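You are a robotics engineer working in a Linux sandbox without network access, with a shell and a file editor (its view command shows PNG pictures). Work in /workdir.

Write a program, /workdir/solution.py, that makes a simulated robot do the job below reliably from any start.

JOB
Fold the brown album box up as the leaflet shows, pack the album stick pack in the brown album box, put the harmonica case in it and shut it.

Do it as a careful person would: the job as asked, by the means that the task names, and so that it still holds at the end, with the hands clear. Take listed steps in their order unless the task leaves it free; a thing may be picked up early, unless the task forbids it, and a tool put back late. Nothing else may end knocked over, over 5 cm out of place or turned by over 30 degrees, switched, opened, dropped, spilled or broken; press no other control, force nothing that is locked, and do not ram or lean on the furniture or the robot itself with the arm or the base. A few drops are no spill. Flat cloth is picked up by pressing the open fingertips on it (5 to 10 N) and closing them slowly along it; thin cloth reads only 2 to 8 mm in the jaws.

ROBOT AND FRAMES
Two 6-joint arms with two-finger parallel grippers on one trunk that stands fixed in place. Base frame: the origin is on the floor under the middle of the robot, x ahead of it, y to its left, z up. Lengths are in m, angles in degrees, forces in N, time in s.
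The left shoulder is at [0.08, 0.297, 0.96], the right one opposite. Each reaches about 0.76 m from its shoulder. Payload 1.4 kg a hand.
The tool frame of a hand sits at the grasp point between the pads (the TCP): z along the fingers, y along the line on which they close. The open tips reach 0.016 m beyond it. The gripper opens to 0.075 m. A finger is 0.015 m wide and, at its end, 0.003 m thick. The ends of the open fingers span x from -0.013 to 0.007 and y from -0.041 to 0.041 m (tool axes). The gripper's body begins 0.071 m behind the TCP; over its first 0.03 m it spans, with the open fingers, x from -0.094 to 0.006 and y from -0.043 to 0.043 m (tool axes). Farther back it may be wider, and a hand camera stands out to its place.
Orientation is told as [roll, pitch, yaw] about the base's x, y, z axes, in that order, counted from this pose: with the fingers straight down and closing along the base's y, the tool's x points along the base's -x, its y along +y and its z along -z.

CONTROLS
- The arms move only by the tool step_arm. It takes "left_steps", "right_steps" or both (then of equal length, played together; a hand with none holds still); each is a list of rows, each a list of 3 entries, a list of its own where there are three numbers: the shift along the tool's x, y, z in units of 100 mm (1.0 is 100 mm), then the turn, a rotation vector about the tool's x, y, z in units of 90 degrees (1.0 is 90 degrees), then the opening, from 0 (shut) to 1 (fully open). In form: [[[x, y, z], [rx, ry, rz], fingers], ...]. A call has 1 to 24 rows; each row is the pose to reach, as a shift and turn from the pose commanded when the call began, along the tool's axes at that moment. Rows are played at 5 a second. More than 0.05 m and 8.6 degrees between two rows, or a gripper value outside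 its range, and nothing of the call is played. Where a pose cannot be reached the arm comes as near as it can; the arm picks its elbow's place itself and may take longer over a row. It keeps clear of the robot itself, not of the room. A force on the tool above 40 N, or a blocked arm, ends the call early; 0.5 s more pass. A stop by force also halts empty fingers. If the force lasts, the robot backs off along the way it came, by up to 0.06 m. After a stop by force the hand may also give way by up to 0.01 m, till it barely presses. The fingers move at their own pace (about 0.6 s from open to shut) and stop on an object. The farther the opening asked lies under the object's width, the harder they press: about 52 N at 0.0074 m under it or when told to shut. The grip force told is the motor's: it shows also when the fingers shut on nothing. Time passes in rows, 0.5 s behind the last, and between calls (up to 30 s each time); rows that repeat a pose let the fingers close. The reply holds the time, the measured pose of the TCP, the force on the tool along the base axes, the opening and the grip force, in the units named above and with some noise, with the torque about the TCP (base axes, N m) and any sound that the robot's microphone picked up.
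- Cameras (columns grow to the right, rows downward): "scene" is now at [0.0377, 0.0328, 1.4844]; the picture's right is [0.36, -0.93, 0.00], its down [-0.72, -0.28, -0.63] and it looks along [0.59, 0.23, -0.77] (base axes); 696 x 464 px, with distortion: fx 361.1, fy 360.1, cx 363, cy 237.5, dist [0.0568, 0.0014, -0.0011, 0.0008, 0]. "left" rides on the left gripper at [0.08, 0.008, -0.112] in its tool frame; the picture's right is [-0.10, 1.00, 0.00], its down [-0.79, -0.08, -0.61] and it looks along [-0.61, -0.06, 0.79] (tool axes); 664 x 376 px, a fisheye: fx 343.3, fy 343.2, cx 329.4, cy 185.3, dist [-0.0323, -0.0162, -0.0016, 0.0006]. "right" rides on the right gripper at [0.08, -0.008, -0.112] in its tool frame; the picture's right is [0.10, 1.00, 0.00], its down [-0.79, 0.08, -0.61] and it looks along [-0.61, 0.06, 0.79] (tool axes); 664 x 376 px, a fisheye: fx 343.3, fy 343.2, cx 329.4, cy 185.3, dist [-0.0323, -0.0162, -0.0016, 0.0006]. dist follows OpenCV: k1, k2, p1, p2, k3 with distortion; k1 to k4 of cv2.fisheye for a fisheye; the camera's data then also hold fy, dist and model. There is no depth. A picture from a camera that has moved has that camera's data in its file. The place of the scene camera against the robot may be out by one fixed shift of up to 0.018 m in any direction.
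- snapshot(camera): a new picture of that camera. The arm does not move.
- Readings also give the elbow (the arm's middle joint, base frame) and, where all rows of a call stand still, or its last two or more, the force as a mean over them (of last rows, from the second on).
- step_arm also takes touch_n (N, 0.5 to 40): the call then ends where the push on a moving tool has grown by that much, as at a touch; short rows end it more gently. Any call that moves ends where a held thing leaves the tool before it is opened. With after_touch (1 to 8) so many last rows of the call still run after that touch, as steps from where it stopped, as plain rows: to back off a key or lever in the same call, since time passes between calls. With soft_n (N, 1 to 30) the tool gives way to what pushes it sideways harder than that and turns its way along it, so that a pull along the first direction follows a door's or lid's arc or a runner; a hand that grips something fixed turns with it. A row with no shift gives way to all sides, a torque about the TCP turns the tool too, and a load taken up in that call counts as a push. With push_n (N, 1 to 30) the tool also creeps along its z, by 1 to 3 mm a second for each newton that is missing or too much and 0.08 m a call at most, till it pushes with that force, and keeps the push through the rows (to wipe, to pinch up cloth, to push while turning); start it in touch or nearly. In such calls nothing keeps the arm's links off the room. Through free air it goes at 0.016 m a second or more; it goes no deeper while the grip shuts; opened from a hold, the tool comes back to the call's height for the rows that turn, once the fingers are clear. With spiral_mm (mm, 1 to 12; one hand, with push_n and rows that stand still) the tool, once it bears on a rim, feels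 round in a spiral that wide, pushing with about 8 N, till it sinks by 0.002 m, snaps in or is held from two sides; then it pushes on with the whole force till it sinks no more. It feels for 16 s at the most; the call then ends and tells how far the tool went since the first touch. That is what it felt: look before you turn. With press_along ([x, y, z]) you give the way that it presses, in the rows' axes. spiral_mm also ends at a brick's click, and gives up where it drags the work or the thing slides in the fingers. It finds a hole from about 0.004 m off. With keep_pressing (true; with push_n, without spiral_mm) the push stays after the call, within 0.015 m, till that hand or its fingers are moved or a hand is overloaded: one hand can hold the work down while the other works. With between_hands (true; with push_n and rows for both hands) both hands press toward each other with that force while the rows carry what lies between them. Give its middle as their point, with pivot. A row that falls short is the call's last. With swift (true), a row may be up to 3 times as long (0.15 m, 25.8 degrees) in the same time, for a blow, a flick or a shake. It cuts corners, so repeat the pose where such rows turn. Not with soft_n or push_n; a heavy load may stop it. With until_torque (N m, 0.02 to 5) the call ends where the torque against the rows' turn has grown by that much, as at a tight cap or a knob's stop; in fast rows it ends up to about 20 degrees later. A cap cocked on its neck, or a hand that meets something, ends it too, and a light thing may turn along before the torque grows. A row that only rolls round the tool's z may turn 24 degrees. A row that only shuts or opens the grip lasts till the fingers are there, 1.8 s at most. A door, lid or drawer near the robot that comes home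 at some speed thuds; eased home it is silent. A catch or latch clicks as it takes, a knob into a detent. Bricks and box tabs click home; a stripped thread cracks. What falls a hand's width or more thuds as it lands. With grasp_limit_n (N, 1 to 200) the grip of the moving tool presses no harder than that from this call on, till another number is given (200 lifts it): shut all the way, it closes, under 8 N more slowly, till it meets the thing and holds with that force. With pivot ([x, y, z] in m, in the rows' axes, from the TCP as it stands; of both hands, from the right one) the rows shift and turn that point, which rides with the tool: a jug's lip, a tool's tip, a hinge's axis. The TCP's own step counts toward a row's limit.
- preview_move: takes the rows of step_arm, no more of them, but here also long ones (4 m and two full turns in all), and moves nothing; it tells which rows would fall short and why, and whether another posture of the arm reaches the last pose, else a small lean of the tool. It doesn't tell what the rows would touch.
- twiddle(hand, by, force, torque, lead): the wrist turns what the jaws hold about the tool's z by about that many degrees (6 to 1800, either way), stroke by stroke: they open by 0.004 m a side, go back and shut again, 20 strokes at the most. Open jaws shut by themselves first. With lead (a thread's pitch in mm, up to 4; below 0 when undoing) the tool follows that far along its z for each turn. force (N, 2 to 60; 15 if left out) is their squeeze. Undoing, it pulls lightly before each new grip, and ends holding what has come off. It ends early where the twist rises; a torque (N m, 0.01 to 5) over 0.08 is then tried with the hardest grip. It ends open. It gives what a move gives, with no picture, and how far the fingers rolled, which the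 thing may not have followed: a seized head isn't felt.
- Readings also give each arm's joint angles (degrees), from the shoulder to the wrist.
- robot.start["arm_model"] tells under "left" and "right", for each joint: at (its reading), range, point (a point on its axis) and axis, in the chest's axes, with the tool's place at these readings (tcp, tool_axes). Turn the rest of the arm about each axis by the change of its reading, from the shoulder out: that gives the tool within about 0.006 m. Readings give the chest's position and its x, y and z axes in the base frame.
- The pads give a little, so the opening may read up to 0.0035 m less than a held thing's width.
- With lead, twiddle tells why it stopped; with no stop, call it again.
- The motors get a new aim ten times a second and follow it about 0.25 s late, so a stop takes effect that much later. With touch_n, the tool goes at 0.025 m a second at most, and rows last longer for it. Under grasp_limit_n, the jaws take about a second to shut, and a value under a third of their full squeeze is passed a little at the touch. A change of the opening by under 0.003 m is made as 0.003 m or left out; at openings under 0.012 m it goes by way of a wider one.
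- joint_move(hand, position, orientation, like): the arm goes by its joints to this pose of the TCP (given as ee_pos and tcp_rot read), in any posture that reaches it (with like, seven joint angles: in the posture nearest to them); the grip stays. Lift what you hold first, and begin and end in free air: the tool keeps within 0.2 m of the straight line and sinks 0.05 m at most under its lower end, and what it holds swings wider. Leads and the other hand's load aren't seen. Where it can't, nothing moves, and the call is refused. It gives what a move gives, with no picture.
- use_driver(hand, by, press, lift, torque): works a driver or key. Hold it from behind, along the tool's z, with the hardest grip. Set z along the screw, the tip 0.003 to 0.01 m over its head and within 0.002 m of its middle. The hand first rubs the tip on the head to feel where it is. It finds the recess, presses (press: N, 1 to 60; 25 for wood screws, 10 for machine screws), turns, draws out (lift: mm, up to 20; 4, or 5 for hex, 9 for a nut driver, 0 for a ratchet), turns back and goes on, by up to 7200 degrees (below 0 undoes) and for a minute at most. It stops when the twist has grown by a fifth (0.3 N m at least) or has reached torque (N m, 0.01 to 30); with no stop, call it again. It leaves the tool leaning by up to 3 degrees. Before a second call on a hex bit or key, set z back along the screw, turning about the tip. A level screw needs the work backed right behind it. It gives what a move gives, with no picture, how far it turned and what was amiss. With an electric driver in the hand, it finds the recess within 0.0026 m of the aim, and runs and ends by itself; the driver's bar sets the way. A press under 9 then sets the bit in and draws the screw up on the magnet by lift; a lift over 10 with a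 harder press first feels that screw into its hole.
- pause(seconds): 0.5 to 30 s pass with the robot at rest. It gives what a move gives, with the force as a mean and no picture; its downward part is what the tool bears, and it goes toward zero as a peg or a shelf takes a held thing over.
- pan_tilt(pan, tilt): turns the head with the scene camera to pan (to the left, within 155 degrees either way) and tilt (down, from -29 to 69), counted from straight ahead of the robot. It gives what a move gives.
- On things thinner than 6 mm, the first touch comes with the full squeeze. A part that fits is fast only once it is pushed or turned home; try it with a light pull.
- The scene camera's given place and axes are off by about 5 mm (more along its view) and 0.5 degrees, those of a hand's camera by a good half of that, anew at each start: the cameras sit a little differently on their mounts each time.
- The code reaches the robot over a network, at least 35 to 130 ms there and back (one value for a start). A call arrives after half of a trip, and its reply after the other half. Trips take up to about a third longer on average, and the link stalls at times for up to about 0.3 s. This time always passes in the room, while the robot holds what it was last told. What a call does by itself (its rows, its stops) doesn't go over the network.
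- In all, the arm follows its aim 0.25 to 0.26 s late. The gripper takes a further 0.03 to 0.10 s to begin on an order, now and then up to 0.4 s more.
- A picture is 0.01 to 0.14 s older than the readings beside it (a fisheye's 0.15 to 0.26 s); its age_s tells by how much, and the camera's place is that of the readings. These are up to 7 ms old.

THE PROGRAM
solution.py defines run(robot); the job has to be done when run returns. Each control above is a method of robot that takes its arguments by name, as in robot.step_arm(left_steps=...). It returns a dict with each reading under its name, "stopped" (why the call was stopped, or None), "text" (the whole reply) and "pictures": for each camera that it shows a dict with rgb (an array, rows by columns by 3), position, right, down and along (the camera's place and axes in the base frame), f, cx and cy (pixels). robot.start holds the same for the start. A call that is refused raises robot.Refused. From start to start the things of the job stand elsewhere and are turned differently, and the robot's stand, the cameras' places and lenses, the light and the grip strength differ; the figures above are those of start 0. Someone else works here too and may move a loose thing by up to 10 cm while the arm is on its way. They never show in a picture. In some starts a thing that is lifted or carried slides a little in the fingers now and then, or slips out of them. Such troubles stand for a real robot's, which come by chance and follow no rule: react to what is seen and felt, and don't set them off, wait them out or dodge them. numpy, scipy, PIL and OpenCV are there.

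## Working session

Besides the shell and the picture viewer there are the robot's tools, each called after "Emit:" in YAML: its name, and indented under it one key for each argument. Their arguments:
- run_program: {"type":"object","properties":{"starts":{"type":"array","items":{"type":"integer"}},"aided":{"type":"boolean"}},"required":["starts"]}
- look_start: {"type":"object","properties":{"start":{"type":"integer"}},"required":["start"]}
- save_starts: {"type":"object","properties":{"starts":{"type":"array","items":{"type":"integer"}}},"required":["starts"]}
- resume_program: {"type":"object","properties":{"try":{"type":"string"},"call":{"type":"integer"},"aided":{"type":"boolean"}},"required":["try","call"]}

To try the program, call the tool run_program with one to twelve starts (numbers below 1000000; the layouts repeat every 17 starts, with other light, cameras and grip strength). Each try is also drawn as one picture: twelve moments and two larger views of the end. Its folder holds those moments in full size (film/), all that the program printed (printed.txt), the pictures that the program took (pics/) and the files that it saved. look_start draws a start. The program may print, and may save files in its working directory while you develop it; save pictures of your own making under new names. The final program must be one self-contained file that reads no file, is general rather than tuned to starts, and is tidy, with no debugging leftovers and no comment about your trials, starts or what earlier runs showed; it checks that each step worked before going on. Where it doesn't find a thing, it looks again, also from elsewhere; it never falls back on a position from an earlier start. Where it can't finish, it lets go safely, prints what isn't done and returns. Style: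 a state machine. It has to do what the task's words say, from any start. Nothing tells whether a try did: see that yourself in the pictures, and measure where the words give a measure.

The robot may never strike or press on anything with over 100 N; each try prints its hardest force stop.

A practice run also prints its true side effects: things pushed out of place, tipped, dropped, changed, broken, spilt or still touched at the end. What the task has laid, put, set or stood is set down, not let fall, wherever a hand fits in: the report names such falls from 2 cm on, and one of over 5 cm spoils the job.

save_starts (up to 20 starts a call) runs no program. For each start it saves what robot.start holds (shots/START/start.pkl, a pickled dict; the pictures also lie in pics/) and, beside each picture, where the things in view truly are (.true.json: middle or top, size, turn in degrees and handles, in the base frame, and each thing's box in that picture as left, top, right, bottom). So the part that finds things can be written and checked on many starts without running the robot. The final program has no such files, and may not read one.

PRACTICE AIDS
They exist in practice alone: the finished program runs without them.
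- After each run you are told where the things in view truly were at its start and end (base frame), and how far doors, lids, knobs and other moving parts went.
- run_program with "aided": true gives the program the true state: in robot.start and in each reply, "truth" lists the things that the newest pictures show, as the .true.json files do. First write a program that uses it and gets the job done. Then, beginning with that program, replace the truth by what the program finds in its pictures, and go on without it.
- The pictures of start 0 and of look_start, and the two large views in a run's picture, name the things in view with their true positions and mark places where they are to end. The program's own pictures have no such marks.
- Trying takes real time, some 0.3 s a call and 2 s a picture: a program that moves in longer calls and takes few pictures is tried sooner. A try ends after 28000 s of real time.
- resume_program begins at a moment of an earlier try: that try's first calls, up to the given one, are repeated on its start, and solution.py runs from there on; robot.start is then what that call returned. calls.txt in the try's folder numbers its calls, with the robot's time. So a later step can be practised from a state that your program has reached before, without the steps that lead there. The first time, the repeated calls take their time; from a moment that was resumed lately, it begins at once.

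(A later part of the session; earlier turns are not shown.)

View /tmp/m1.png

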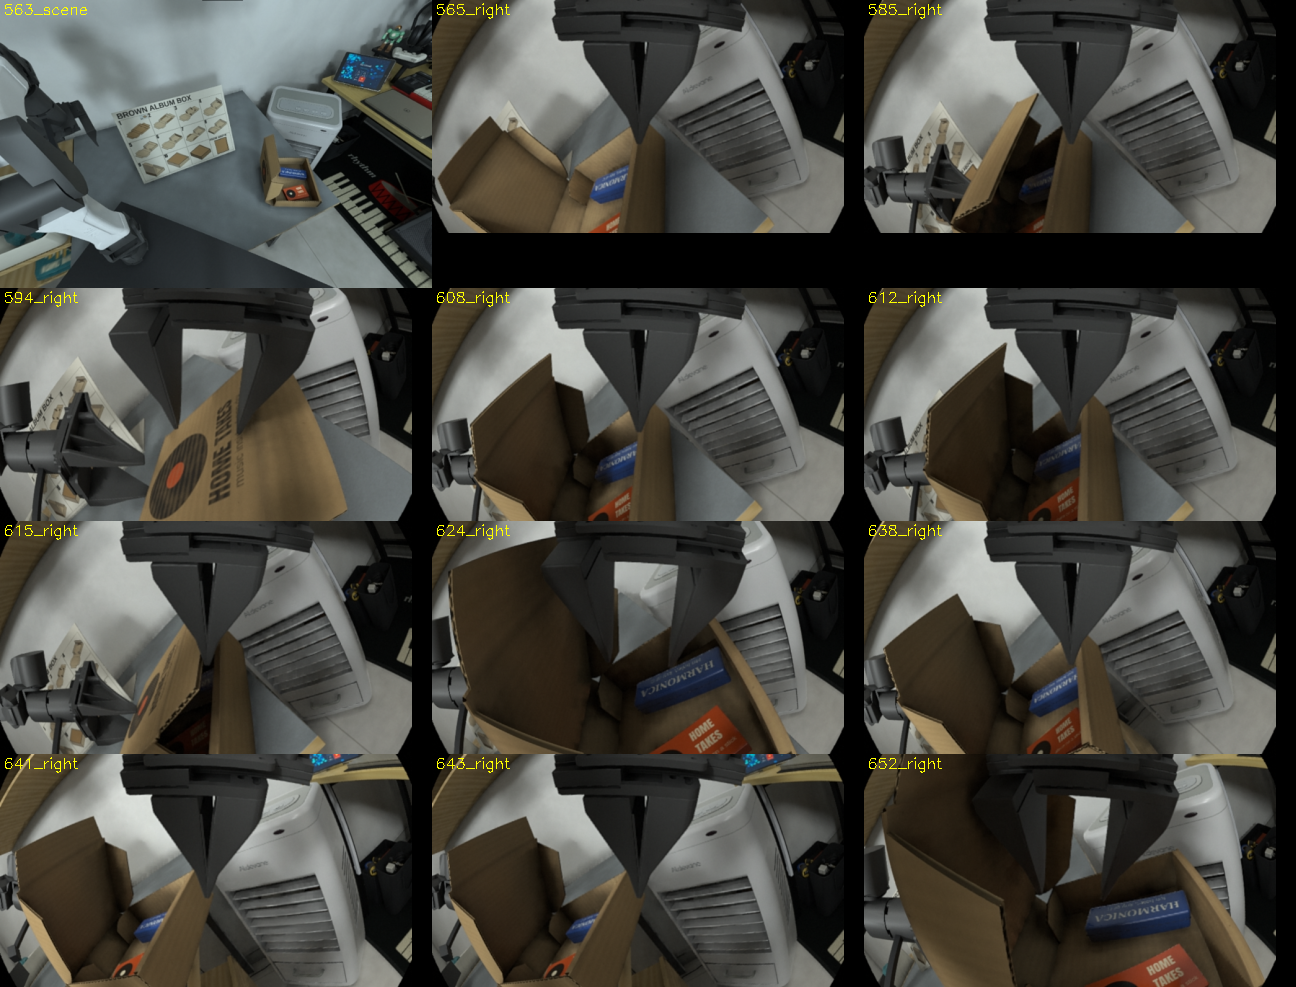

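View /tmp/m.png

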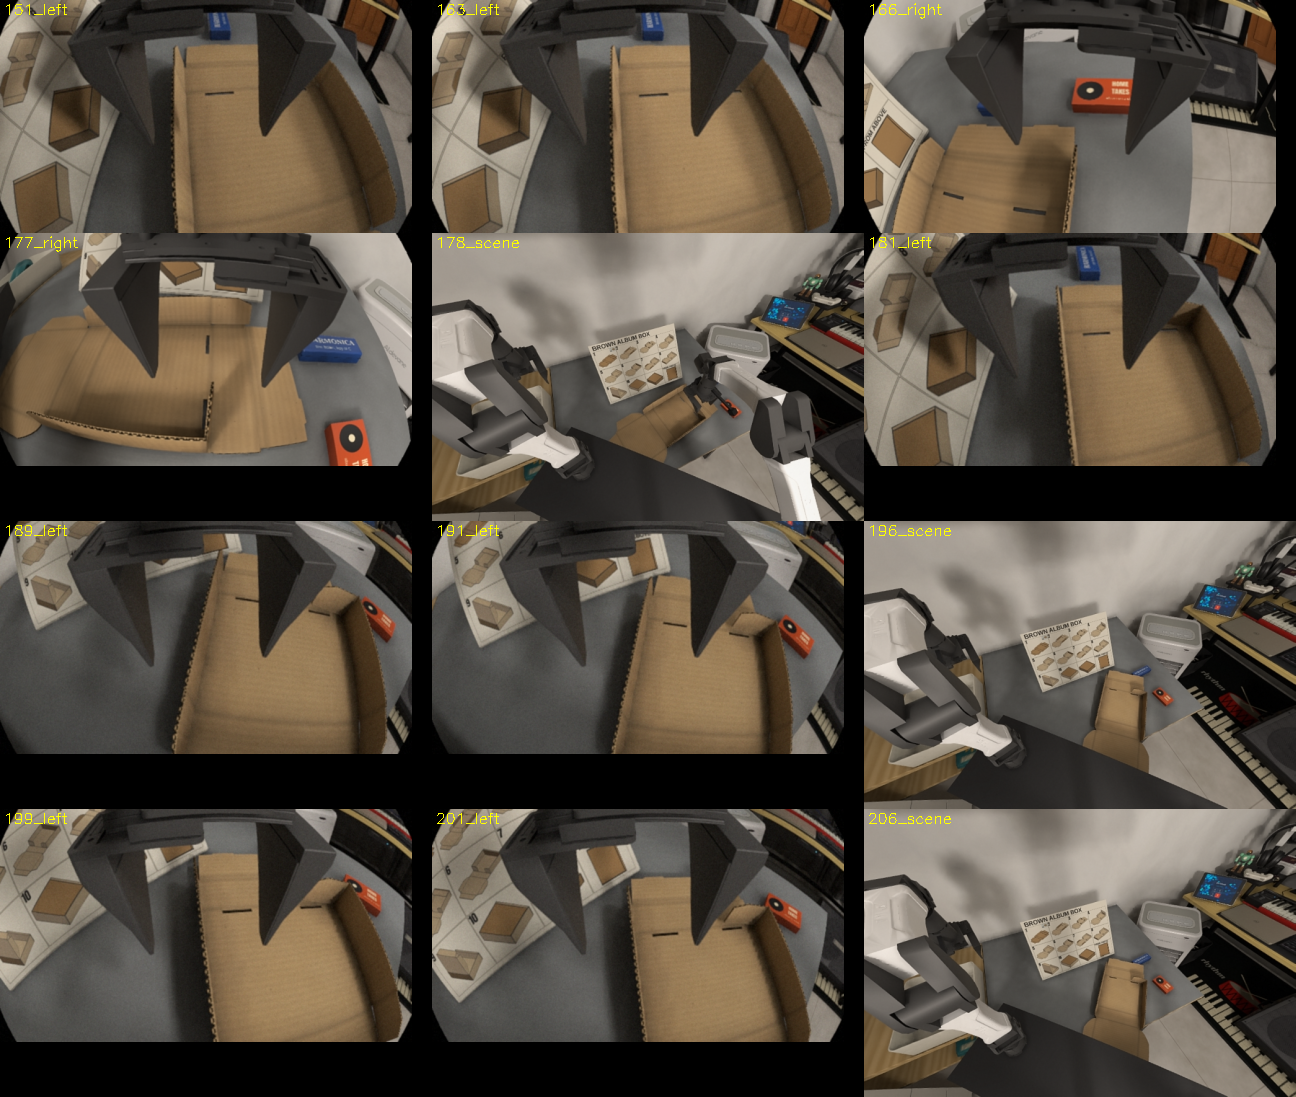

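```bash
cd /workdir/dev; cat src/60_plan.py; ls ../runs/101_start102/pics | grep png | tail -8 | tr '\n' ' '
```

```text
# ---------------------------------------------------------------- where the box must lie and how the hands get there

def hand_balls(p, R, width):
    """Middles and radii of balls that fill the hand at one or many poses; the first two are its fingertips."""
    w = width / 2
    balls = np.array([(x, s * y, z, r) for x, y, z, r in (
        (0, w + 0.002, 0.009, 0.007), (-0.035, w + 0.004, -0.03, 0.012), (-0.07, 0.025, -0.09, 0.03),
        (-0.015, 0.025, -0.09, 0.028)) for s in (1, -1)] + [(0.08, 0, -0.12, 0.032), (-0.044, 0, -0.17, 0.05)])
    return p[..., None, :] + balls[:, :3] @ np.swapaxes(R, -1, -2), balls[:, 3]


def turned(points, angles):
    """The points, turned about the vertical by each of the angles."""
    c, s = (f(angles).reshape(-1, *[1] * (points.ndim - 1)) for f in (cos, sin))
    x, y, z = np.moveaxis(points, -1, 0)
    return np.stack([c * x - s * y, s * x + c * y, z + 0 * c], -1)


def placed(poses, boxes):
    """The places and axes of the tool at these poses, when they are turned and shifted by each of `boxes`."""
    p = turned(np.array([pose.tcp for pose in poses]), boxes[:, 2]) + boxes[:, None] * (0.001, 0.001, 0)
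    return p, np.swapaxes(turned(np.array([pose.R.T for pose in poses]), boxes[:, 2]), -1, -2)


class Site:
    """The table, the leaflet that stands on it and the robot's own platform."""

    AMPLE = 25      # mm or degrees of room, more than which is no better

    def __init__(self, table, leaflet):
        self.table, self.leaflet = table, leaflet

    def clearance(self, points):
        x, y, z = np.moveaxis(self.leaflet.local(points), -1, 0)
        leaflet = np.max([0.451 * z - 0.892 * x, 0.976 * (x - 0.193) + 0.217 * z, abs(y) - 0.21, z - 0.265], 0)
        return np.minimum(leaflet, np.maximum(points[..., 0] - PLATFORM[1][0], points[..., 2] - PLATFORM[1][2]))

    def inside_edge(self, points):
        return (TABLE_SIZE / 2 - abs(self.table.local(points)[..., :2])).min(-1)

    def footing(self, boxes):
        """How far the box's base is from the table's edge at each of these places."""
        base = turned(rectangle(2 * HALF_X, 2 * HALF_Y) / 1000, boxes[:, 2]) + boxes[:, None] * (0.001, 0.001, 0)
        return self.inside_edge(base).min(1)

    def room(self, hand, poses, boxes=((0, 0, 0),)):
        """The least room that an arm has at these poses, with the box at each of these places."""
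        boxes, least = np.array(boxes, float), self.AMPLE
        for pose in poses:
            sent = [pose, pose.but(at=pose.at + pose.push / 250)] if np.linalg.norm(pose.push) > 5 else [pose]
            p, R = placed(sent, boxes)
            middles, radii = hand_balls(p, R, pose.width)
            clear = self.clearance(middles[:, 0]) - radii
            clear[:, 4:] = np.minimum(clear[:, 4:], (middles[:, 0, 4:, 2] - TABLE - radii[4:]) * 2)
            if len(sent) > 1:
                clear = np.minimum(clear, np.maximum(*(middles[:, 1] - PLATFORM[1])[..., ::2].T).T - radii + 0.01)
            if pose.push[2] < 0:
                clear[:, :2] = np.minimum(clear[:, :2], self.inside_edge(middles[:, 0, :2]))
            least = np.minimum(least, np.minimum(joint_room(hand, p, R).min(1), clear.min(1) * 1000))
        return least


class Role:
    """A hand's part in a step, with all the ways in which it can be played."""

    def __init__(self, hands, kind, *choices):
        frames = CARD.frames((0, 0, 0), {"side L": 85, "side R": 85})
        self.strokes = {((hand, way),): kind(frames, *way) for hand, way in product(hands, product(*choices))}
        self.chart = None

    def ratings(self, site, boxes):
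        """For each cast of hands and ways, how well it goes with the box lying at each of these places."""
        rated = {}
        for cast, stroke in self.strokes.items():
            room = site.room(cast[0][0], stroke.outline, boxes)
            rated[cast] = room - stroke.cost * np.clip(room / 20, 0, 0.7)
        return rated

    def shun(self, arm, way):
        """Makes a way that did not work less likely to be chosen again."""
        stroke = self.strokes[(arm.hand, way), ]
        stroke.cost, self.chart = min(stroke.cost + 8, 19), None

    def best(self, site, boxes):
        """The rating and the cast that do best with the box at all of these places."""
        return max(((rating.min(), cast) for cast, rating in self.ratings(site, boxes).items()), key=lambda r: r[0])


class Duet(Role):
    """Two roles that are played together, by ways in which the hands keep clear of each other."""

    # The balls round each wrist that the robot keeps apart.
    WRIST = np.array([(-0.043, 0, -0.1), (-0.044, 0, -0.17), (0.08, 0, -0.12)]), np.array([0.055, 0.078, 0.032])

    def __init__(self, first, second):
        self.roles, self.chart = (first, second), None
        count = len(next(iter(first.strokes.values())).duet)        # the first may join in for the last poses only
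        self.poses = {cast: stroke.duet[-count:] for role in self.roles for cast, stroke in role.strokes.items()}
        gaps = [self.gaps(*([[balls(pose) for pose in self.poses[cast]] for cast in role.strokes] for role in self.roles))
                for balls in (self.hand, self.wrist)]
        self.room = dict(zip(product(first.strokes, second.strokes), np.minimum(*gaps).ravel()))

    @staticmethod
    def hand(pose):
        return np.c_[hand_balls(pose.tcp, pose.R, pose.width)]

    def wrist(self, pose):
        return np.c_[pose.tcp + pose.push / 400 + self.WRIST[0] @ pose.R.T, self.WRIST[1]]

    @staticmethod
    def gaps(first, second):
        a, b = np.array(first)[:, None, :, :, None], np.array(second)[None, :, :, None]
        return (np.linalg.norm((a - b)[..., :3], axis=-1) - (a + b)[..., 3]).min((2, 3, 4)) * 1000

    def ratings(self, site, boxes):
        boxes, rated = np.array(boxes, float), {}
        first, second = (role.ratings(site, boxes) for role in self.roles)
        for (a, b), room in self.room.items():
            if room > 5:
                rating = np.minimum(np.minimum(first[a], second[b]), room)
                fit = rating > 0
                if fit.any():
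                    rating[fit] = np.minimum(rating[fit], self.elbow_room(a, b, boxes[fit]))
                rated[a + b] = rating + (first[a] + second[b]).clip(0) * (rating > 0) / 40
        return rated

    def elbow_room(self, first, second, boxes):
        """How far the two arms keep from each other in these casts, with the box at each of these places."""
        a, b = (limb_points(cast[0][0], *placed(self.poses[cast], boxes)) for cast in (first, second))
        return np.linalg.norm(a[:, :, :, None] - b[:, :, None], axis=-1).min((1, 2, 3)) * 1000 - 110


class Relay(Role):
    """Two duets in a row, through which the second hand keeps to its way."""

    def __init__(self, first, then, throughout):
        self.duets, self.chart = (Duet(first, throughout), Duet(then, throughout)), None

    def ratings(self, site, boxes):
        first, then = (duet.ratings(site, boxes) for duet in self.duets)
        sequels = {}
        for (_, kept), rating in then.items():
            sequels[kept] = np.maximum(sequels.get(kept, rating), rating)
        return {cast: np.minimum(rating, sequels[cast[1]]) + (rating + sequels[cast[1]]).clip(0) / 80
                for cast, rating in first.items() if cast[1] in sequels}

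    def sequels(self, site, box, kept):
        """The ways for the first hand's second role, the best first."""
        rated = self.duets[1].ratings(site, [box])
        return [cast[0][1] for cast in sorted(rated, key=lambda cast: -rated[cast].min()) if cast[1] == kept]


class Planner:
    """Chooses places for the box from which as many steps as possible can be done."""

    def __init__(self, site, box):
        self.site = site
        boxes = np.array(list(product(np.arange(280, 620, 20.0), np.arange(-120, 320, 20.0),
                                      box[2] + np.arange(-54, 55, 6))))
        self.boxes = boxes[self.fit(boxes, CARD.frames((0, 0, 0), dict.fromkeys(CREASES[:3] + ["side L", "side R"], 90)),
                                    []) > 0]

    def fit(self, boxes, frames, items):
        """How far the card is, in mm, from the things on the table and from tipping off it."""
        chart, corners = Chart((0, 0), 0.45, 0.003), np.vstack(CARD.slabs(frames))
        apart = cv2.distanceTransform(1 - chart.fill(CARD.slabs(frames)).astype(np.uint8), cv2.DIST_L2, 5) * chart.cell
        foot = [(x, y, 0) for x in (0, 0.06, 0.12, 0.19) for y in np.linspace(-0.21, 0.21, 15)]
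        things = np.vstack([self.site.leaflet.world(foot)] + [item.corners()[::2] for item in items])
        shift = boxes[:, None] * (0.001, 0.001, 0)
        local = np.einsum("nki,nji->nkj", things - shift, turned(np.eye(3), boxes[:, 2]))
        clear = sample(apart, local[..., :2] / chart.cell + chart.count).min(1)
        nearest = (turned(corners, boxes[:, 2]) + shift)[..., 0].min(1) - 0.05
        return np.min([clear, self.site.footing(boxes), nearest], 0) * 1000

    def chart(self, role):
        if role.chart is None:
            role.chart = np.max(list(role.ratings(self.site, self.boxes).values()), 0)
        return role.chart

    def route(self, steps, box, angles, items):
        """A way to slide the box to the place that is best for these steps, and how well the first goes there."""
        frames, scale = CARD.frames((0, 0, 0), angles), (1, 1, 3.3)
        fit = self.fit(self.boxes, frames, items)
        least = min(self.fit(np.array([box]), frames, items)[0] - 2, 4)

        def line(a, b):
            return np.linspace(a, b, 2 + int(np.linalg.norm((b - a) * scale) / 20))

        def is_free(a, b):
            return self.fit(line(a, b), frames, items).min() >= least

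        free = fit > 6
        boxes, value = np.vstack([self.boxes[free], box]), 0
        apart = cdist(boxes * scale, boxes * scale).astype(np.float32)
        for step in steps[::-1]:
            rating = self.chart(step)[free]
            worth = np.interp(rating, (0, 8, 18), (-150, -8, 0)) + value
            value = np.maximum(worth, (worth - 15 - apart[:-1, :-1] / 15).max(1, initial=-1e6))
        links = np.where(apart < 36, apart + 0.01, 0)
        links[-1] = links[:, -1] = 0
        for i in np.argsort(apart[-1, :-1])[:30]:
            links[-1, i] = (apart[-1, i] + 0.01) * is_free(box, boxes[i])
        lengths, before = dijkstra(csr_matrix(links), indices=len(boxes) - 1, return_predecessors=True)
        worth = worth + np.minimum(fit[free], 24) / 4 - lengths[:-1] / 15
        if not np.isfinite(worth).any():
            return [box], -1
        chain = [np.argmax(worth)]
        while before[chain[-1]] >= 0:
            chain.append(before[chain[-1]])
        promised, way = rating[chain[0]], [box]
        while len(chain) > 1:
            k = next((k for k, i in enumerate(chain[:-1]) if is_free(way[-1], boxes[i])), len(chain) - 2)
            way, chain = way + list(line(way[-1], boxes[chain[k]])[1:]), chain[:k + 1]
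        return way, promised
470_right.png 477_right.png 479_right.png 481_left.png 514_right.png 524_right.png 534_right.png 547_scene.png 
```

```bash
cd /workdir/dev; echo "OPT.update(save=True)" > x5.py; ./mk.sh x5.py; python3 mont.py 101_start102 3 0.62 514_right 524_right 534_right; cp /tmp/m.png /tmp/m1.png; python3 mont.py 101_start104 3 0.62 585_right 594_right 608_right; python3 -c "
import cv2,numpy as np; cv2.imwrite('/tmp/m.png',np.vstack([cv2.imread('/tmp/m1.png'),cv2.imread('/tmp/m.png')]))"
```

```text
(no output)
```

Emit:
run_program:
  starts: [104,105]
  aided: true

```text
start 104: the program ran to its end; ended at 1126 s after 555 calls; force stops 3, the hardest at 40 N; side effects: none; picture: runs/102_start104/film.png
truly, at the start (base frame, m): brown album box middle [0.349, 0.063, 0.741], turned 42.0 degrees; album stick pack middle [0.506, -0.15, 0.749], turned 166.0 degrees; brown album box inside top [0.348, 0.064, 0.743], turned 42.0 degrees; harmonica case middle [0.6, -0.013, 0.751], turned 167.0 degrees; brown album box back wall middle [0.278, 0.142, 0.741], turned to -0.0 degrees (shut 90.0, open 0.0); brown album box right side middle [0.439, 0.144, 0.741], turned to 0.0 degrees (shut 90.0, open 0.0); brown album box right back ear middle [0.368, 0.222, 0.741], turned to 0.0 degrees (shut 90.0, open 0.0); brown album box left side middle [0.259, -0.018, 0.741], turned to 0.0 degrees (shut 90.0, open 0.0); brown album box left back ear middle [0.188, 0.06, 0.741], turned to 0.0 degrees (shut 90.0, open 0.0); brown album box front wall middle [0.42, -0.016, 0.741], turned to -0.0 degrees (shut 90.0, open 0.0); brown album box lid middle [0.21, 0.217, 0.741], turned to 0.0 degrees (shut 90.0, open 0.0); brown album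 box wall top middle [0.439, -0.037, 0.741], turned to -0.0 degrees (shut 90.0, open 0.0); brown album box right lid wing middle [0.29, 0.293, 0.741], turned to 0.0 degrees (shut 90.0, open 0.0); brown album box right front ear middle [0.511, 0.064, 0.741], turned to -0.0 degrees (shut 90.0, open 0.0); brown album box left lid wing middle [0.126, 0.145, 0.741], turned to 0.0 degrees (shut 90.0, open 0.0); brown album box left front ear middle [0.331, -0.098, 0.741], turned to -0.0 degrees (shut 90.0, open 0.0)
truly, at the end (base frame, m): brown album box middle [0.466, -0.079, 0.741], turned 26.0 degrees; album stick pack middle [0.431, -0.107, 0.752], turned -49.0 degrees; brown album box inside top [0.465, -0.077, 0.743], turned 26.0 degrees; harmonica case middle [0.509, -0.076, 0.754], turned 107.0 degrees; album box leaflet middle [0.495, 0.389, 0.873], turned -45.0 degrees; teal band t-shirt middle [0.041, 0.775, 0.776], its own corners (two of the hem, then the upper outer ends) [[-0.018, 0.828, 0.745], [0.039, 0.783, 0.745], [0.007, 0.671, 0.745], [0.057, 0.868, 0.745]], the middle of its top edge [0.084, 0.699, 0.749], 21% lying open; shirt basket middle [0.033, 0.771, 0.785], turned -135.0 degrees
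truly, parts that move: brown album box back wall turns from 90 (shut) to 0 (open) degrees: -0 at the start, -1.5 to 91.3 on the way, 86.9 at the end; brown album box right side turns from 90 (shut) to 0 (open) degrees: 0 at the start, 0 to 141.5 on the way, 91.5 at the end; brown album box right back ear turns from 90 (shut) to 0 (open) degrees: 0 at the start, -11.4 to 157.4 on the way, 89.5 at the end; brown album box left side turns from 90 (shut) to 0 (open) degrees: 0 at the start, 0 to 141.2 on the way, 91.5 at the end; brown album box left back ear turns from 90 (shut) to 0 (open) degrees: 0 at the start, -10.9 to 162.1 on the way, 89.5 at the end; brown album box front wall turns from 90 (shut) to 0 (open) degrees: -0 at the start, -0 to 91.1 on the way, 89.4 at the end; brown album box lid turns from 90 (shut) to 0 (open) degrees: 0 at the start, -0.1 to 87.1 on the way, 86.9 at the end; brown album box wall top turns from 90 (shut) to 0 (open) degrees: -0 at the start, -0.1 to 97.9 on the way, 88.8 at the end
The box is folded, packed and shut.

start 105: the program ran to its end; ended at 987 s after 479 calls; force stops 1, the hardest at 40 N; side effects: none; picture: runs/102_start105/film.png
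truly, at the start (base frame, m): brown album box middle [0.417, 0.083, 0.741], turned 58.0 degrees; album stick pack middle [0.533, -0.17, 0.749], turned -127.0 degrees; brown album box inside top [0.415, 0.084, 0.743], turned 58.0 degrees; harmonica case middle [0.644, -0.049, 0.751], turned -38.0 degrees; brown album box right lid wing middle [0.299, 0.29, 0.741], turned to 0.0 degrees (shut 90.0, open 0.0); brown album box lid flap middle [0.16, 0.246, 0.741], turned to 0.0 degrees (shut 90.0, open 0.0); teal band t-shirt middle [0.112, 0.704, 0.776], its own corners (two of the hem, then the upper outer ends) [[0.053, 0.757, 0.745], [0.109, 0.712, 0.745], [0.077, 0.6, 0.745], [0.127, 0.798, 0.745]], the middle of its top edge [0.155, 0.629, 0.749], 21% lying open; shirt basket middle [0.103, 0.7, 0.785], turned -135.0 degrees; brown album box right back ear middle [0.392, 0.242, 0.741], turned to 0.0 degrees (shut 90.0, open 0.0); brown album box lid middle [0.242, 0.194, 0.741], turned to 0.0 degrees (shut 90.0, open 0.0); album box leaflet middle [0.565, 0.318, 0.873], turned -45.0 degrees; brown album box back wall middle [0.327, 0.14, 0.741], turned to -0.0 degrees (shut 90.0, open 0.0); brown album box right side middle [0.482, 0.185, 0.741], turned to 0.0 degrees (shut 90.0, open 0.0)
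truly, at the end (base frame, m): brown album box middle [0.479, -0.096, 0.741], turned 25.0 degrees; album stick pack middle [0.443, -0.108, 0.752], turned -65.0 degrees; brown album box inside top [0.478, -0.095, 0.743], turned 25.0 degrees; harmonica case middle [0.506, -0.075, 0.754], turned 116.0 degrees; shirt basket middle [0.103, 0.7, 0.785], turned -135.0 degrees
truly, parts that move: brown album box right lid wing turns from 90 (shut) to 0 (open) degrees: 0 at the start, 0 to 160.7 on the way, 94.3 at the end; brown album box lid flap turns from 90 (shut) to 0 (open) degrees: 0 at the start, 0 to 104 on the way, 84.8 at the end; brown album box right back ear turns from 90 (shut) to 0 (open) degrees: 0 at the start, -14.7 to 157.6 on the way, 89.4 at the end; brown album box lid turns from 90 (shut) to 0 (open) degrees: 0 at the start, -4.2 to 94.9 on the way, 94.9 at the end; brown album box back wall turns from 90 (shut) to 0 (open) degrees: -0 at the start, -1.2 to 90.5 on the way, 87.6 at the end; brown album box right side turns from 90 (shut) to 0 (open) degrees: 0 at the start, 0 to 143 on the way, 89.7 at the end; brown album box left side turns from 90 (shut) to 0 (open) degrees: 0 at the start, 0 to 143.9 on the way, 89.7 at the end; brown album box left back ear turns from 90 (shut) to 0 (open) degrees: 0 at the start, -17.1 to 154.3 on the way, 89.4 at the end
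The box is folded, packed and shut.
```

View /tmp/m.png

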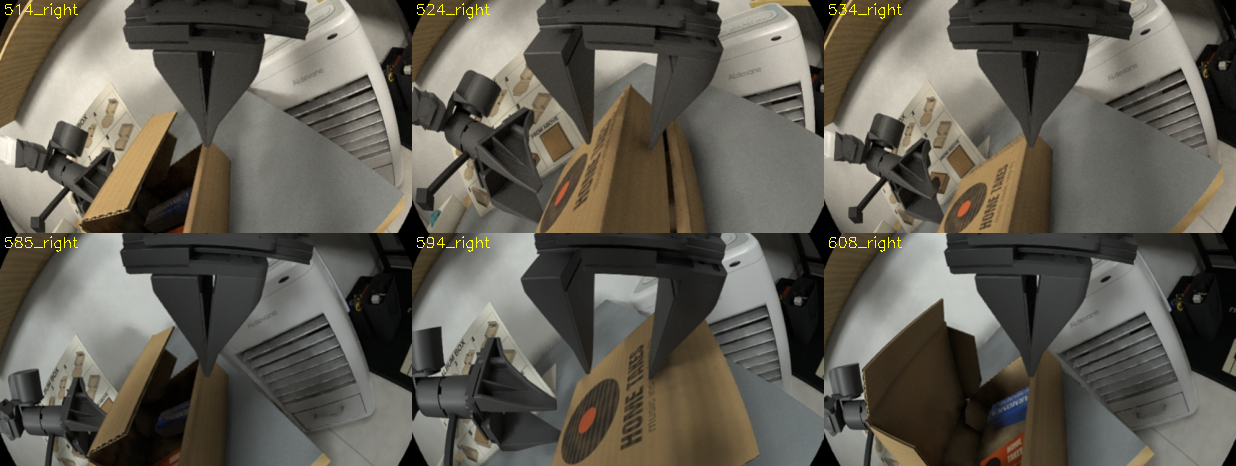

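```bash
cd /workdir; sed -n '/^== wings 0/,$p' runs/102_start104/log.txt | grep "^==\|LOOK\|ROOM\|PLACE\|SETB" | cut -c1-150 | tail -32;  sed -n '/^== lid 0/,$p' runs/102_start104/log.txt | grep -v "travel\|pan_tilt" | cut -c1-170 | head -120
```

```text
== wings 5 call 390 t=802 
ROOM [('l', 'flap', 0, 1, -10)] '19') [463.2 -55.9  18. ]
402 LOOK l ok 0.65 dbox[-2.8  0.8 -0.1] beL=90/87 top=85/89 wR=46/52 wL=50/53 flap=50/47 inner=94/91
== wings 6 call 402 t=822 
ROOM [('l', 'wing L', 15, -1, 0)] '19') [467.2 -61.8  17.7]
404 LOOK l ok 0.79 dbox[-1.8 -0.7 -0.2] beL=90/87 top=85/89 wR=47/52 flap=50/47 inner=94/91
415 LOOK l ok 0.77 dbox[-2.8 -0.5 -0. ] beL=90/87 top=85/89 wR=45/52 wL=94/94 flap=50/46 inner=94/91
== wings 7 call 415 t=852 
PLACE [466.3 -63.5  17.9] -> [440. -40.  30.] 4 18 cpu 0
418 LOOK r ok 0.76 dbox[-1.5 -0.2  0.1] top=85/89 wR=46/52 flap=50/46 inner=94/91
425 LOOK r ok 0.87 dbox[-3.4 -0.3 -0.3] top=85/89 wR=49/52 flap=50/46 inner=94/91
ROOM [('l', 'wing R', -15, 1, -10)] '16') [441.6 -40.7  29. ]
428 LOOK l ok 0.79 dbox[-3.9 -3.  -0.2] top=85/89 inner=94/91
439 LOOK l ok 0.87 dbox[-3.1 -0.7 -0. ] top=85/88 wR=95/96 inner=94/91
== wings 8 call 439 t=910 
== lid 0 call 439 t=910 beL=87 beR=90 flap=46 front=89 feL=90 feR=90 inner=91 lid=3 sL=89 sR=90 top=88 wL=94 wR=96
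PLACE [441.6 -42.8  29.8] -> [460. -60.  24.] 3 21 cpu 0
443 LOOK r ok 0.83 dbox[-3.2 -1.  -0.2] top=85/88 inner=94/91
450 LOOK r ok 0.82 dbox[-2.3 -0.7 -0.2] top=85/88 inner=94/91
ROOM [('l', 1, 10), ('r', -1, 20)] '19') [459.5 -60.5  24.6]
452 LOOK r ok 0.83 dbox[-1.9  0.2 -0.1] top=85/88 inner=94/91
454 LOOK l ok 0.83 dbox[-2.1 -2.5 -0.2] top=85/88 inner=94/91
SETBACK ['wrapped', 'lid']
== check 0 call 492 t=1007 back=47 beL=93 beR=93 flap=41 front=89 feL=90 feR=90 inner=90 lid=45 sL=92 sR=92 top=89 wL=94 wR=96
== lid 1 call 496 t=1020 
ROOM [('l', 1, 15), ('r', -1, 25)] '14') [464.4 -64.9  26.1]
498 LOOK r ok 0.78 dbox[-2.  -0.7 -0. ] beL=88/93 top=85/89 flap=38/41 inner=94/90
== tuck 0 call 517 t=1054 back=85 beL=91 beR=91 flap=41 front=89 feL=90 feR=90 inner=90 lid=72 sL=92 sR=92 top=89 wL=93 wR=95
518 LOOK r ok 0.83 dbox[-4.1  0.2  0.4] beL=88/91 lid=71/72 top=85/89 flap=38/41 inner=94/90
521 LOOK r ok 0.84 dbox[-1.5  2.3  0.1] beL=88/91 lid=67/68 top=85/89 flap=39/41 inner=94/90
530 LOOK r ok 0.98 dbox[-3.7 -0.  -0.3] lid=73/73 top=85/89 flap=91/91 inner=94/90
== check 1 call 551 t=1113 
== lid 0 call 439 t=910 beL=87 beR=90 flap=46 front=89 feL=90 feR=90 inner=91 lid=3 sL=89 sR=90 top=88 wL=94 wR=96
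PLACE [441.6 -42.8  29.8] -> [460. -60.  24.] 3 21 cpu 0
443 LOOK r ok 0.83 dbox[-3.2 -1.  -0.2] top=85/88 inner=94/91
444 take R (-96,29,31) w32
445 take R (-97,29,30) w2 g57
446 slide_box R (-88,13,29) w2 g57 box(462,-60,25)
447 leave R (-87,13,30) w28
448 leave R (-88,11,83) w28
450 LOOK r ok 0.82 dbox[-2.3 -0.7 -0.2] top=85/88 inner=94/91
ROOM [('l', 1, 10), ('r', -1, 20)] '19') [459.5 -60.5  24.6]
452 LOOK r ok 0.83 dbox[-1.9  0.2 -0.1] top=85/88 inner=94/91
454 LOOK l ok 0.83 dbox[-2.1 -2.5 -0.2] top=85/88 inner=94/91
456 hold_down R B(-3,88) A(-3,88) th-40 w0 g41
457 hold_down R B(-1,59) A(-1,59) th-40 w0 g41
458 hold_down R B(-3,52) A(-3,52) th-40 w0 g41
459 hold_down R B(-7,52) A(-7,52) th-40 w0 g41
460 pry L B(238,16) A(238,16) th-50 w0 g43
461 pry L B(227,7) A(227,7) th-50 w0 g43
462 pry L B(225,2) A(225,2) th-50 w0 g44
463 pry L B(197,4) A(197,4) th-50 w0 g43 flap=52 lid=7
464 pry L B(140,134) A(140,134) th-50 w0 g43 back=30 flap=46 lid=20
465 pry L B(211,72) A(211,72) th-52 w0 g44 flap=64 lid=6 box(456,-49,25,t4)
466 lift L B(210,2) A(210,2) th-46 w0 g43 flap=85 lid=-0 box(457,-58,26)
467 lift L B(68,174) A(68,174) th-50 w0 g43 back=27 flap=40 lid=57
468 lift L B(40,86) A(40,86) th-50 w0 g43 back=25 lid=77
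469 stand_up L B(42,54) A(42,54) th-49 w0 g43 lid=85
470 stand_up L B(37,58) A(37,58) th-47 w0 g43 back=29 beL=106 beR=103
471 stand_up L B(5,71) A(5,71) th-47 w0 g43 back=63 beL=152 beR=138 lid=70 wL=105 wR=113
472 stand_up L B(-4,71) A(-4,71) th-46 w0 g43 back=71 beL=162 lid=68 wR=123
473 stand_up L B(-12,114) A(-12,114) th-45 w0 g43 back=61 beL=93 beR=93 lid=61 wL=94 wR=96
474 stand_up L B(-17,115) A(-17,115) th-44 w0 g43 beL=97 beR=97
475 stand_up L B(-26,117) A(-26,117) th-44 w0 g44 back=64 beL=104 beR=104 box(458,-60,26,t2)
476 stand_up L B(-38,110) A(-38,110) th-46 w0 g43 back=66 beL=111 beR=111 box(464,-72,26)
477 sweep L B(-40,110) A(-40,110) th-34 w0 g43 beL=116 beR=116
478 sweep L B(-41,111) A(-41,111) th-34 w0 g44 back=68 beL=120 beR=119
479 sweep L B(-53,108) A(7,63) th-37 w75 back=77 beL=133 beR=133 lid=56 wL=91 wR=94
480 settle L B(-62,97) A(-2,52) th-37 w75 back=91 beL=104 beR=104 lid=62 wL=94 wR=96
481 settle L B(-46,104) A(-2,53) th-48 w67
482 settle L B(-46,102) A(-2,52) th-49 w67 beL=108 beR=108
483 settle L B(-46,103) A(-2,52) th-49 w67
484 settle L B(-46,103) A(-2,52) th-49 w67
485 leave L B(92,108) A(145,55) th-45 w75 back=48 beR=93 lid=45
SETBACK ['wrapped', 'lid']
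486 let_go L (-7,190,83) w75 R (7,-87,56) w0 g41
487 let_go R (8,-87,63) w20 box(467,-76,26)
488 let_go R (-9,-111,98) w20 beL=93
489 let_go L (-7,192,83) w75
490 let_go L (0,218,111) w75
== check 0 call 492 t=1007 back=47 beL=93 beR=93 flap=41 front=89 feL=90 feR=90 inner=90 lid=45 sL=92 sR=92 top=89 wL=94 wR=96
496 GUESS s ok 0.97 back=46/47 lid=46/45 flap=34/41 [464.4 -64.9  26.1]
== lid 1 call 496 t=1020 
ROOM [('l', 1, 15), ('r', -1, 25)] '14') [464.4 -64.9  26.1]
498 LOOK r ok 0.78 dbox[-2.  -0.7 -0. ] beL=88/93 top=85/89 flap=38/41 inner=94/90
500 hold_down R B(-5,89) A(-5,89) th-40 w0 g40
501 hold_down R B(-5,60) A(-5,60) th-40 w0 g40
502 hold_down R B(-5,53) A(-5,53) th-41 w0 g39
503 hold_down R B(-10,53) A(-10,53) th-41 w0 g39
504 push_back L B(51,88) A(51,88) th-48 w0 g43
505 push_back L B(31,95) A(31,95) th-45 w0 g42 back=50
506 push_back L B(3,101) A(3,101) th-45 w0 g42 back=62 lid=51
507 push_back L B(-19,97) A(-19,97) th-45 w0 g43 back=70 lid=58
508 push_back L B(-42,87) A(-42,87) th-44 w0 g43 back=82 lid=61
509 sweep L B(-46,91) A(-46,91) th-33 w0 g43
510 sweep L B(-46,91) A(-46,91) th-34 w0 g43
511 sweep L B(-44,98) A(17,56) th-35 w75 back=79
512 settle L B(-41,94) A(19,51) th-35 w75
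513 settle L B(-41,79) A(6,31) th-45 w68 back=84 lid=66
514 settle L B(-43,76) A(5,28) th-45 w68 lid=68
515 settle L B(-43,75) A(5,27) th-45 w68
516 settle L B(-40,71) A(6,27) th-44 w64 lid=72
517 lid R (-31,-142,90) w0 g40
== tuck 0 call 517 t=1054 back=85 beL=91 beR=91 flap=41 front=89 feL=90 feR=90 inner=90 lid=72 sL=92 sR=92 top=89 wL=93 wR=95
518 LOOK r ok 0.83 dbox[-4.1  0.2  0.4] beL=88/91 lid=71/72 top=85/89 flap=38/41 inner=94/90
519 set_ajar L (-5,65,52) w61 beL=91 beR=90
520 set_ajar L (-6,68,56) w61 lid=68
521 LOOK r ok 0.84 dbox[-1.5  2.3  0.1] beL=88/91 lid=67/68 top=85/89 flap=39/41 inner=94/90
522 set_ajar L (-9,71,58) w56 lid=65
523 set_ajar L (-9,71,58) w56
524 bend R B(-50,168) A(-18,145) th-35 w40
525 bend R B(-36,141) A(-3,118) th-35 w40 flap=44 lid=68
526 lead L (-11,69,65) w56 R B(-37,122) A(-5,100) th-35 w40 flap=58 lid=71
527 lead L (-12,69,65) w56 R B(-39,115) A(-7,92) th-36 w40 flap=71
528 lead L (-12,68,65) w56 R B(-47,107) A(-15,83) th-36 w40 flap=90
529 lead L (-12,68,65) w56 R B(-47,105) A(-15,82) th-36 w40 lid=73 box(466,-74,26)
530 LOOK r ok 0.98 dbox[-3.7 -0.  -0.3] lid=73/73 top=85/89 flap=91/91 inner=94/90
531 lead L (-10,67,65) w56 R B(-46,98) A(-13,76) th-35 w40 lid=75
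532 lead L (-10,67,65) w56 R B(-46,93) A(-13,70) th-35 w40 back=86 flap=93
533 lead L (-10,67,65) w56 R B(-47,88) A(-14,65) th-34 w40 flap=96 lid=78
534 lead L (-9,67,65) w56 R B(-47,78) A(-14,55) th-34 w40 g2 lid=82
535 lead L (-8,68,66) w56 R B(-43,77) A(-10,55) th-35 w40 flap=92
536 lead L (-7,69,66) w56 R B(-25,80) A(7,57) th-36 w40 box(466,-79,26)
537 press R B(-23,65) A(9,41) th-37 w40 g3 lid=87
538 press R B(-17,82) A(15,58) th-37 w40
539 press R B(-11,67) A(22,43) th-36 w40 g2
540 press R B(-7,80) A(25,57) th-36 w40
542 press R B(58,88) A(58,88) th-45 w0 g39
543 GUESS r ok 0.97 back=85/87 lid=89/87 flap=87/91 [465.3 -78.2  25.9]
544 leave L B(92,108) A(145,55) th-45 w75
545 let_go L (-6,203,85) w75 R (-33,-138,91) w0 g40
546 let_go R (-33,-139,91) w20
547 let_go R (-52,-164,113) w20
548 let_go L (-8,205,87) w75
549 let_go L (2,230,114) w75
== check 1 call 551 t=1113 
555 GUESS s ok 1.00 back=85/87 lid=88/87 flap=88/91 [464.  -72.8  25.6]
END t=1125 back=87 beL=90 beR=90 flap=91 front=89 feL=90 feR=90 inner=90 lid=87 sL=92 sR=92 top=89 wL=93 wR=95
```

```bash
cd /workdir; sed -n '/^== ears 0/,/^== front 0/p' runs/102_start105/log.txt | grep "^==\|LOOK\|ROOM\|PLACE\|SETB\|slide" | cut -c1-150 | head -50
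```

```text
== ears 0 call 131 t=257 beL=-3 feL=-3 sL=84 sR=85
ROOM [('r', 'front ear L', -1, 0)] '24') [412.2  71.5  55.7]
134 LOOK r ok 0.91 dbox[ 3.2 -2.2 -0.6]
143 LOOK r ok 0.96 dbox[ 2.2 -1.3  0.1] feL=85/86
== ears 1 call 143 t=295 
PLACE [414.2  67.4  54.5] -> [280.  220.   21.3] 13 14 cpu 3
147 LOOK l ok 0.78 dbox[ 3.3 -2.4 -0.2]
150 slide_box L (144,171,30) w2 g55 box(279,221,22)
154 LOOK l ok 0.78 dbox[ 0.9 -0.2 -0.3]
ROOM [('l', 'front ear R', 1, 30)] '14') [280.3 220.8  21.5]
156 LOOK l ok 0.74 dbox[ 1.3 -1.1 -0. ]
165 LOOK l ok 0.88 dbox[ 2.  -1.7 -0.1] feR=81/82
== ears 2 call 165 t=350 
PLACE [283.7 223.3  19.1] -> [400.   40.   33.3] 13 13 cpu 1
PLACE [283.7 223.3  19.1] -> [400.   40.   33.3] 13 13 cpu 0
168 LOOK l ok 0.73 dbox[ 1.6 -0.4 -0.4]
171 slide_box L (141,-159,29) w2 g55 box(400,44,33)
175 LOOK l ok 0.75 dbox[ 1.8 -2.7 -0.4]
ROOM [('r', 'back ear L', -1, 30)] '14') [402.1  40.8  32.7]
178 LOOK r ok 0.96 dbox[ 1.5 -3.2 -0.5]
187 LOOK r ok 0.93 dbox[ 0.2 -2.2 -0.4] beL=87/87
== ears 3 call 187 t=405 
PLACE [396.3  31.7  28.8] -> [340.   40.   21.3] 5 9 cpu 0
PLACE [396.3  31.7  28.8] -> [340.   40.   21.3] 5 9 cpu 0
191 LOOK l ok 0.67 dbox[ 0.8 -2.8 -0.4]
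194 slide_box L (58,52,28) w2 g55 box(342,45,22)
198 LOOK l ok 0.75 dbox[-0.1 -3.4 -0.2]
ROOM [('l', 'back ear R', 1, 0)] '9') [341.9  41.1  21.4]
200 LOOK l ok 0.86 dbox[-1.4 -4.  -0.3]
209 LOOK l ok 0.92 dbox[-0.1 -3.4 -0.2] beR=89/90
== ears 4 call 209 t=456 
== front 0 call 209 t=456 beL=86 beR=90 feL=86 feR=82 sL=84 sR=84
```

```bash
cd /workdir/dev; python3 mont.py 101_start105 2 1.6 196_scene:280,190,620,464 178_scene:240,140,580,414; cp /tmp/m.png /tmp/m1.png; python3 -c "
import cv2,numpy as np
a=cv2.imread('/tmp/m1.png'); f=cv2.imread('/workdir/runs/101_start105/film.png')[600:1000]; f=cv2.resize(f,(a.shape[1],int(400*a.shape[1]/1280)))
cv2.imwrite('/tmp/m.png',np.vstack([a,f]))"; grep -n "PLATFORM" src/*.py | head; grep -n "^HALF_X\|HALF_Y =" src/20_card.py; python3 - <<'E'
import sys; sys.path.insert(0,'/workdir/dev')
from lib import *
from ck import load
import glob
j=load(sorted(glob.glob('/workdir/runs/102_start105/ck0*.bin'))[12])
print(j.site.table.place,j.site.table.turn,j.site.table.world(rectangle(*TABLE_SIZE))*1e3)
print(j.site.footing(np.array([(411,7,96.)]))*1e3, j.planner.fit(np.array([(411,7,96.)]),CARD.frames((0,0,0),{'side L':85,'side R':85}),j.loose))
E
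```

```text
src/30_est.py:34:PLATFORM = (np.array([-0.3, -0.43, 0.80]), np.array([0.168, 0.43, 0.885]))
src/30_est.py:225:        low, high = PLATFORM
src/60_plan.py:38:        return np.minimum(leaflet, np.maximum(points[..., 0] - PLATFORM[1][0], points[..., 2] - PLATFORM[1][2]))
src/60_plan.py:58:                clear = np.minimum(clear, np.maximum(*(middles[:, 1] - PLATFORM[1])[..., ::2].T).T - radii + 0.01)
6:HALF_X, HALF_Y, WALL = 96.6, 81.7, 49.0
[0.5 0.2 0.7] 45.0 [[ 467.3  858.4  740. ]
 [ -98.4  292.7  740. ]
 [ 562.7 -368.4  740. ]
 [1128.4  197.3  740. ]]
[33.9] [0.]
```

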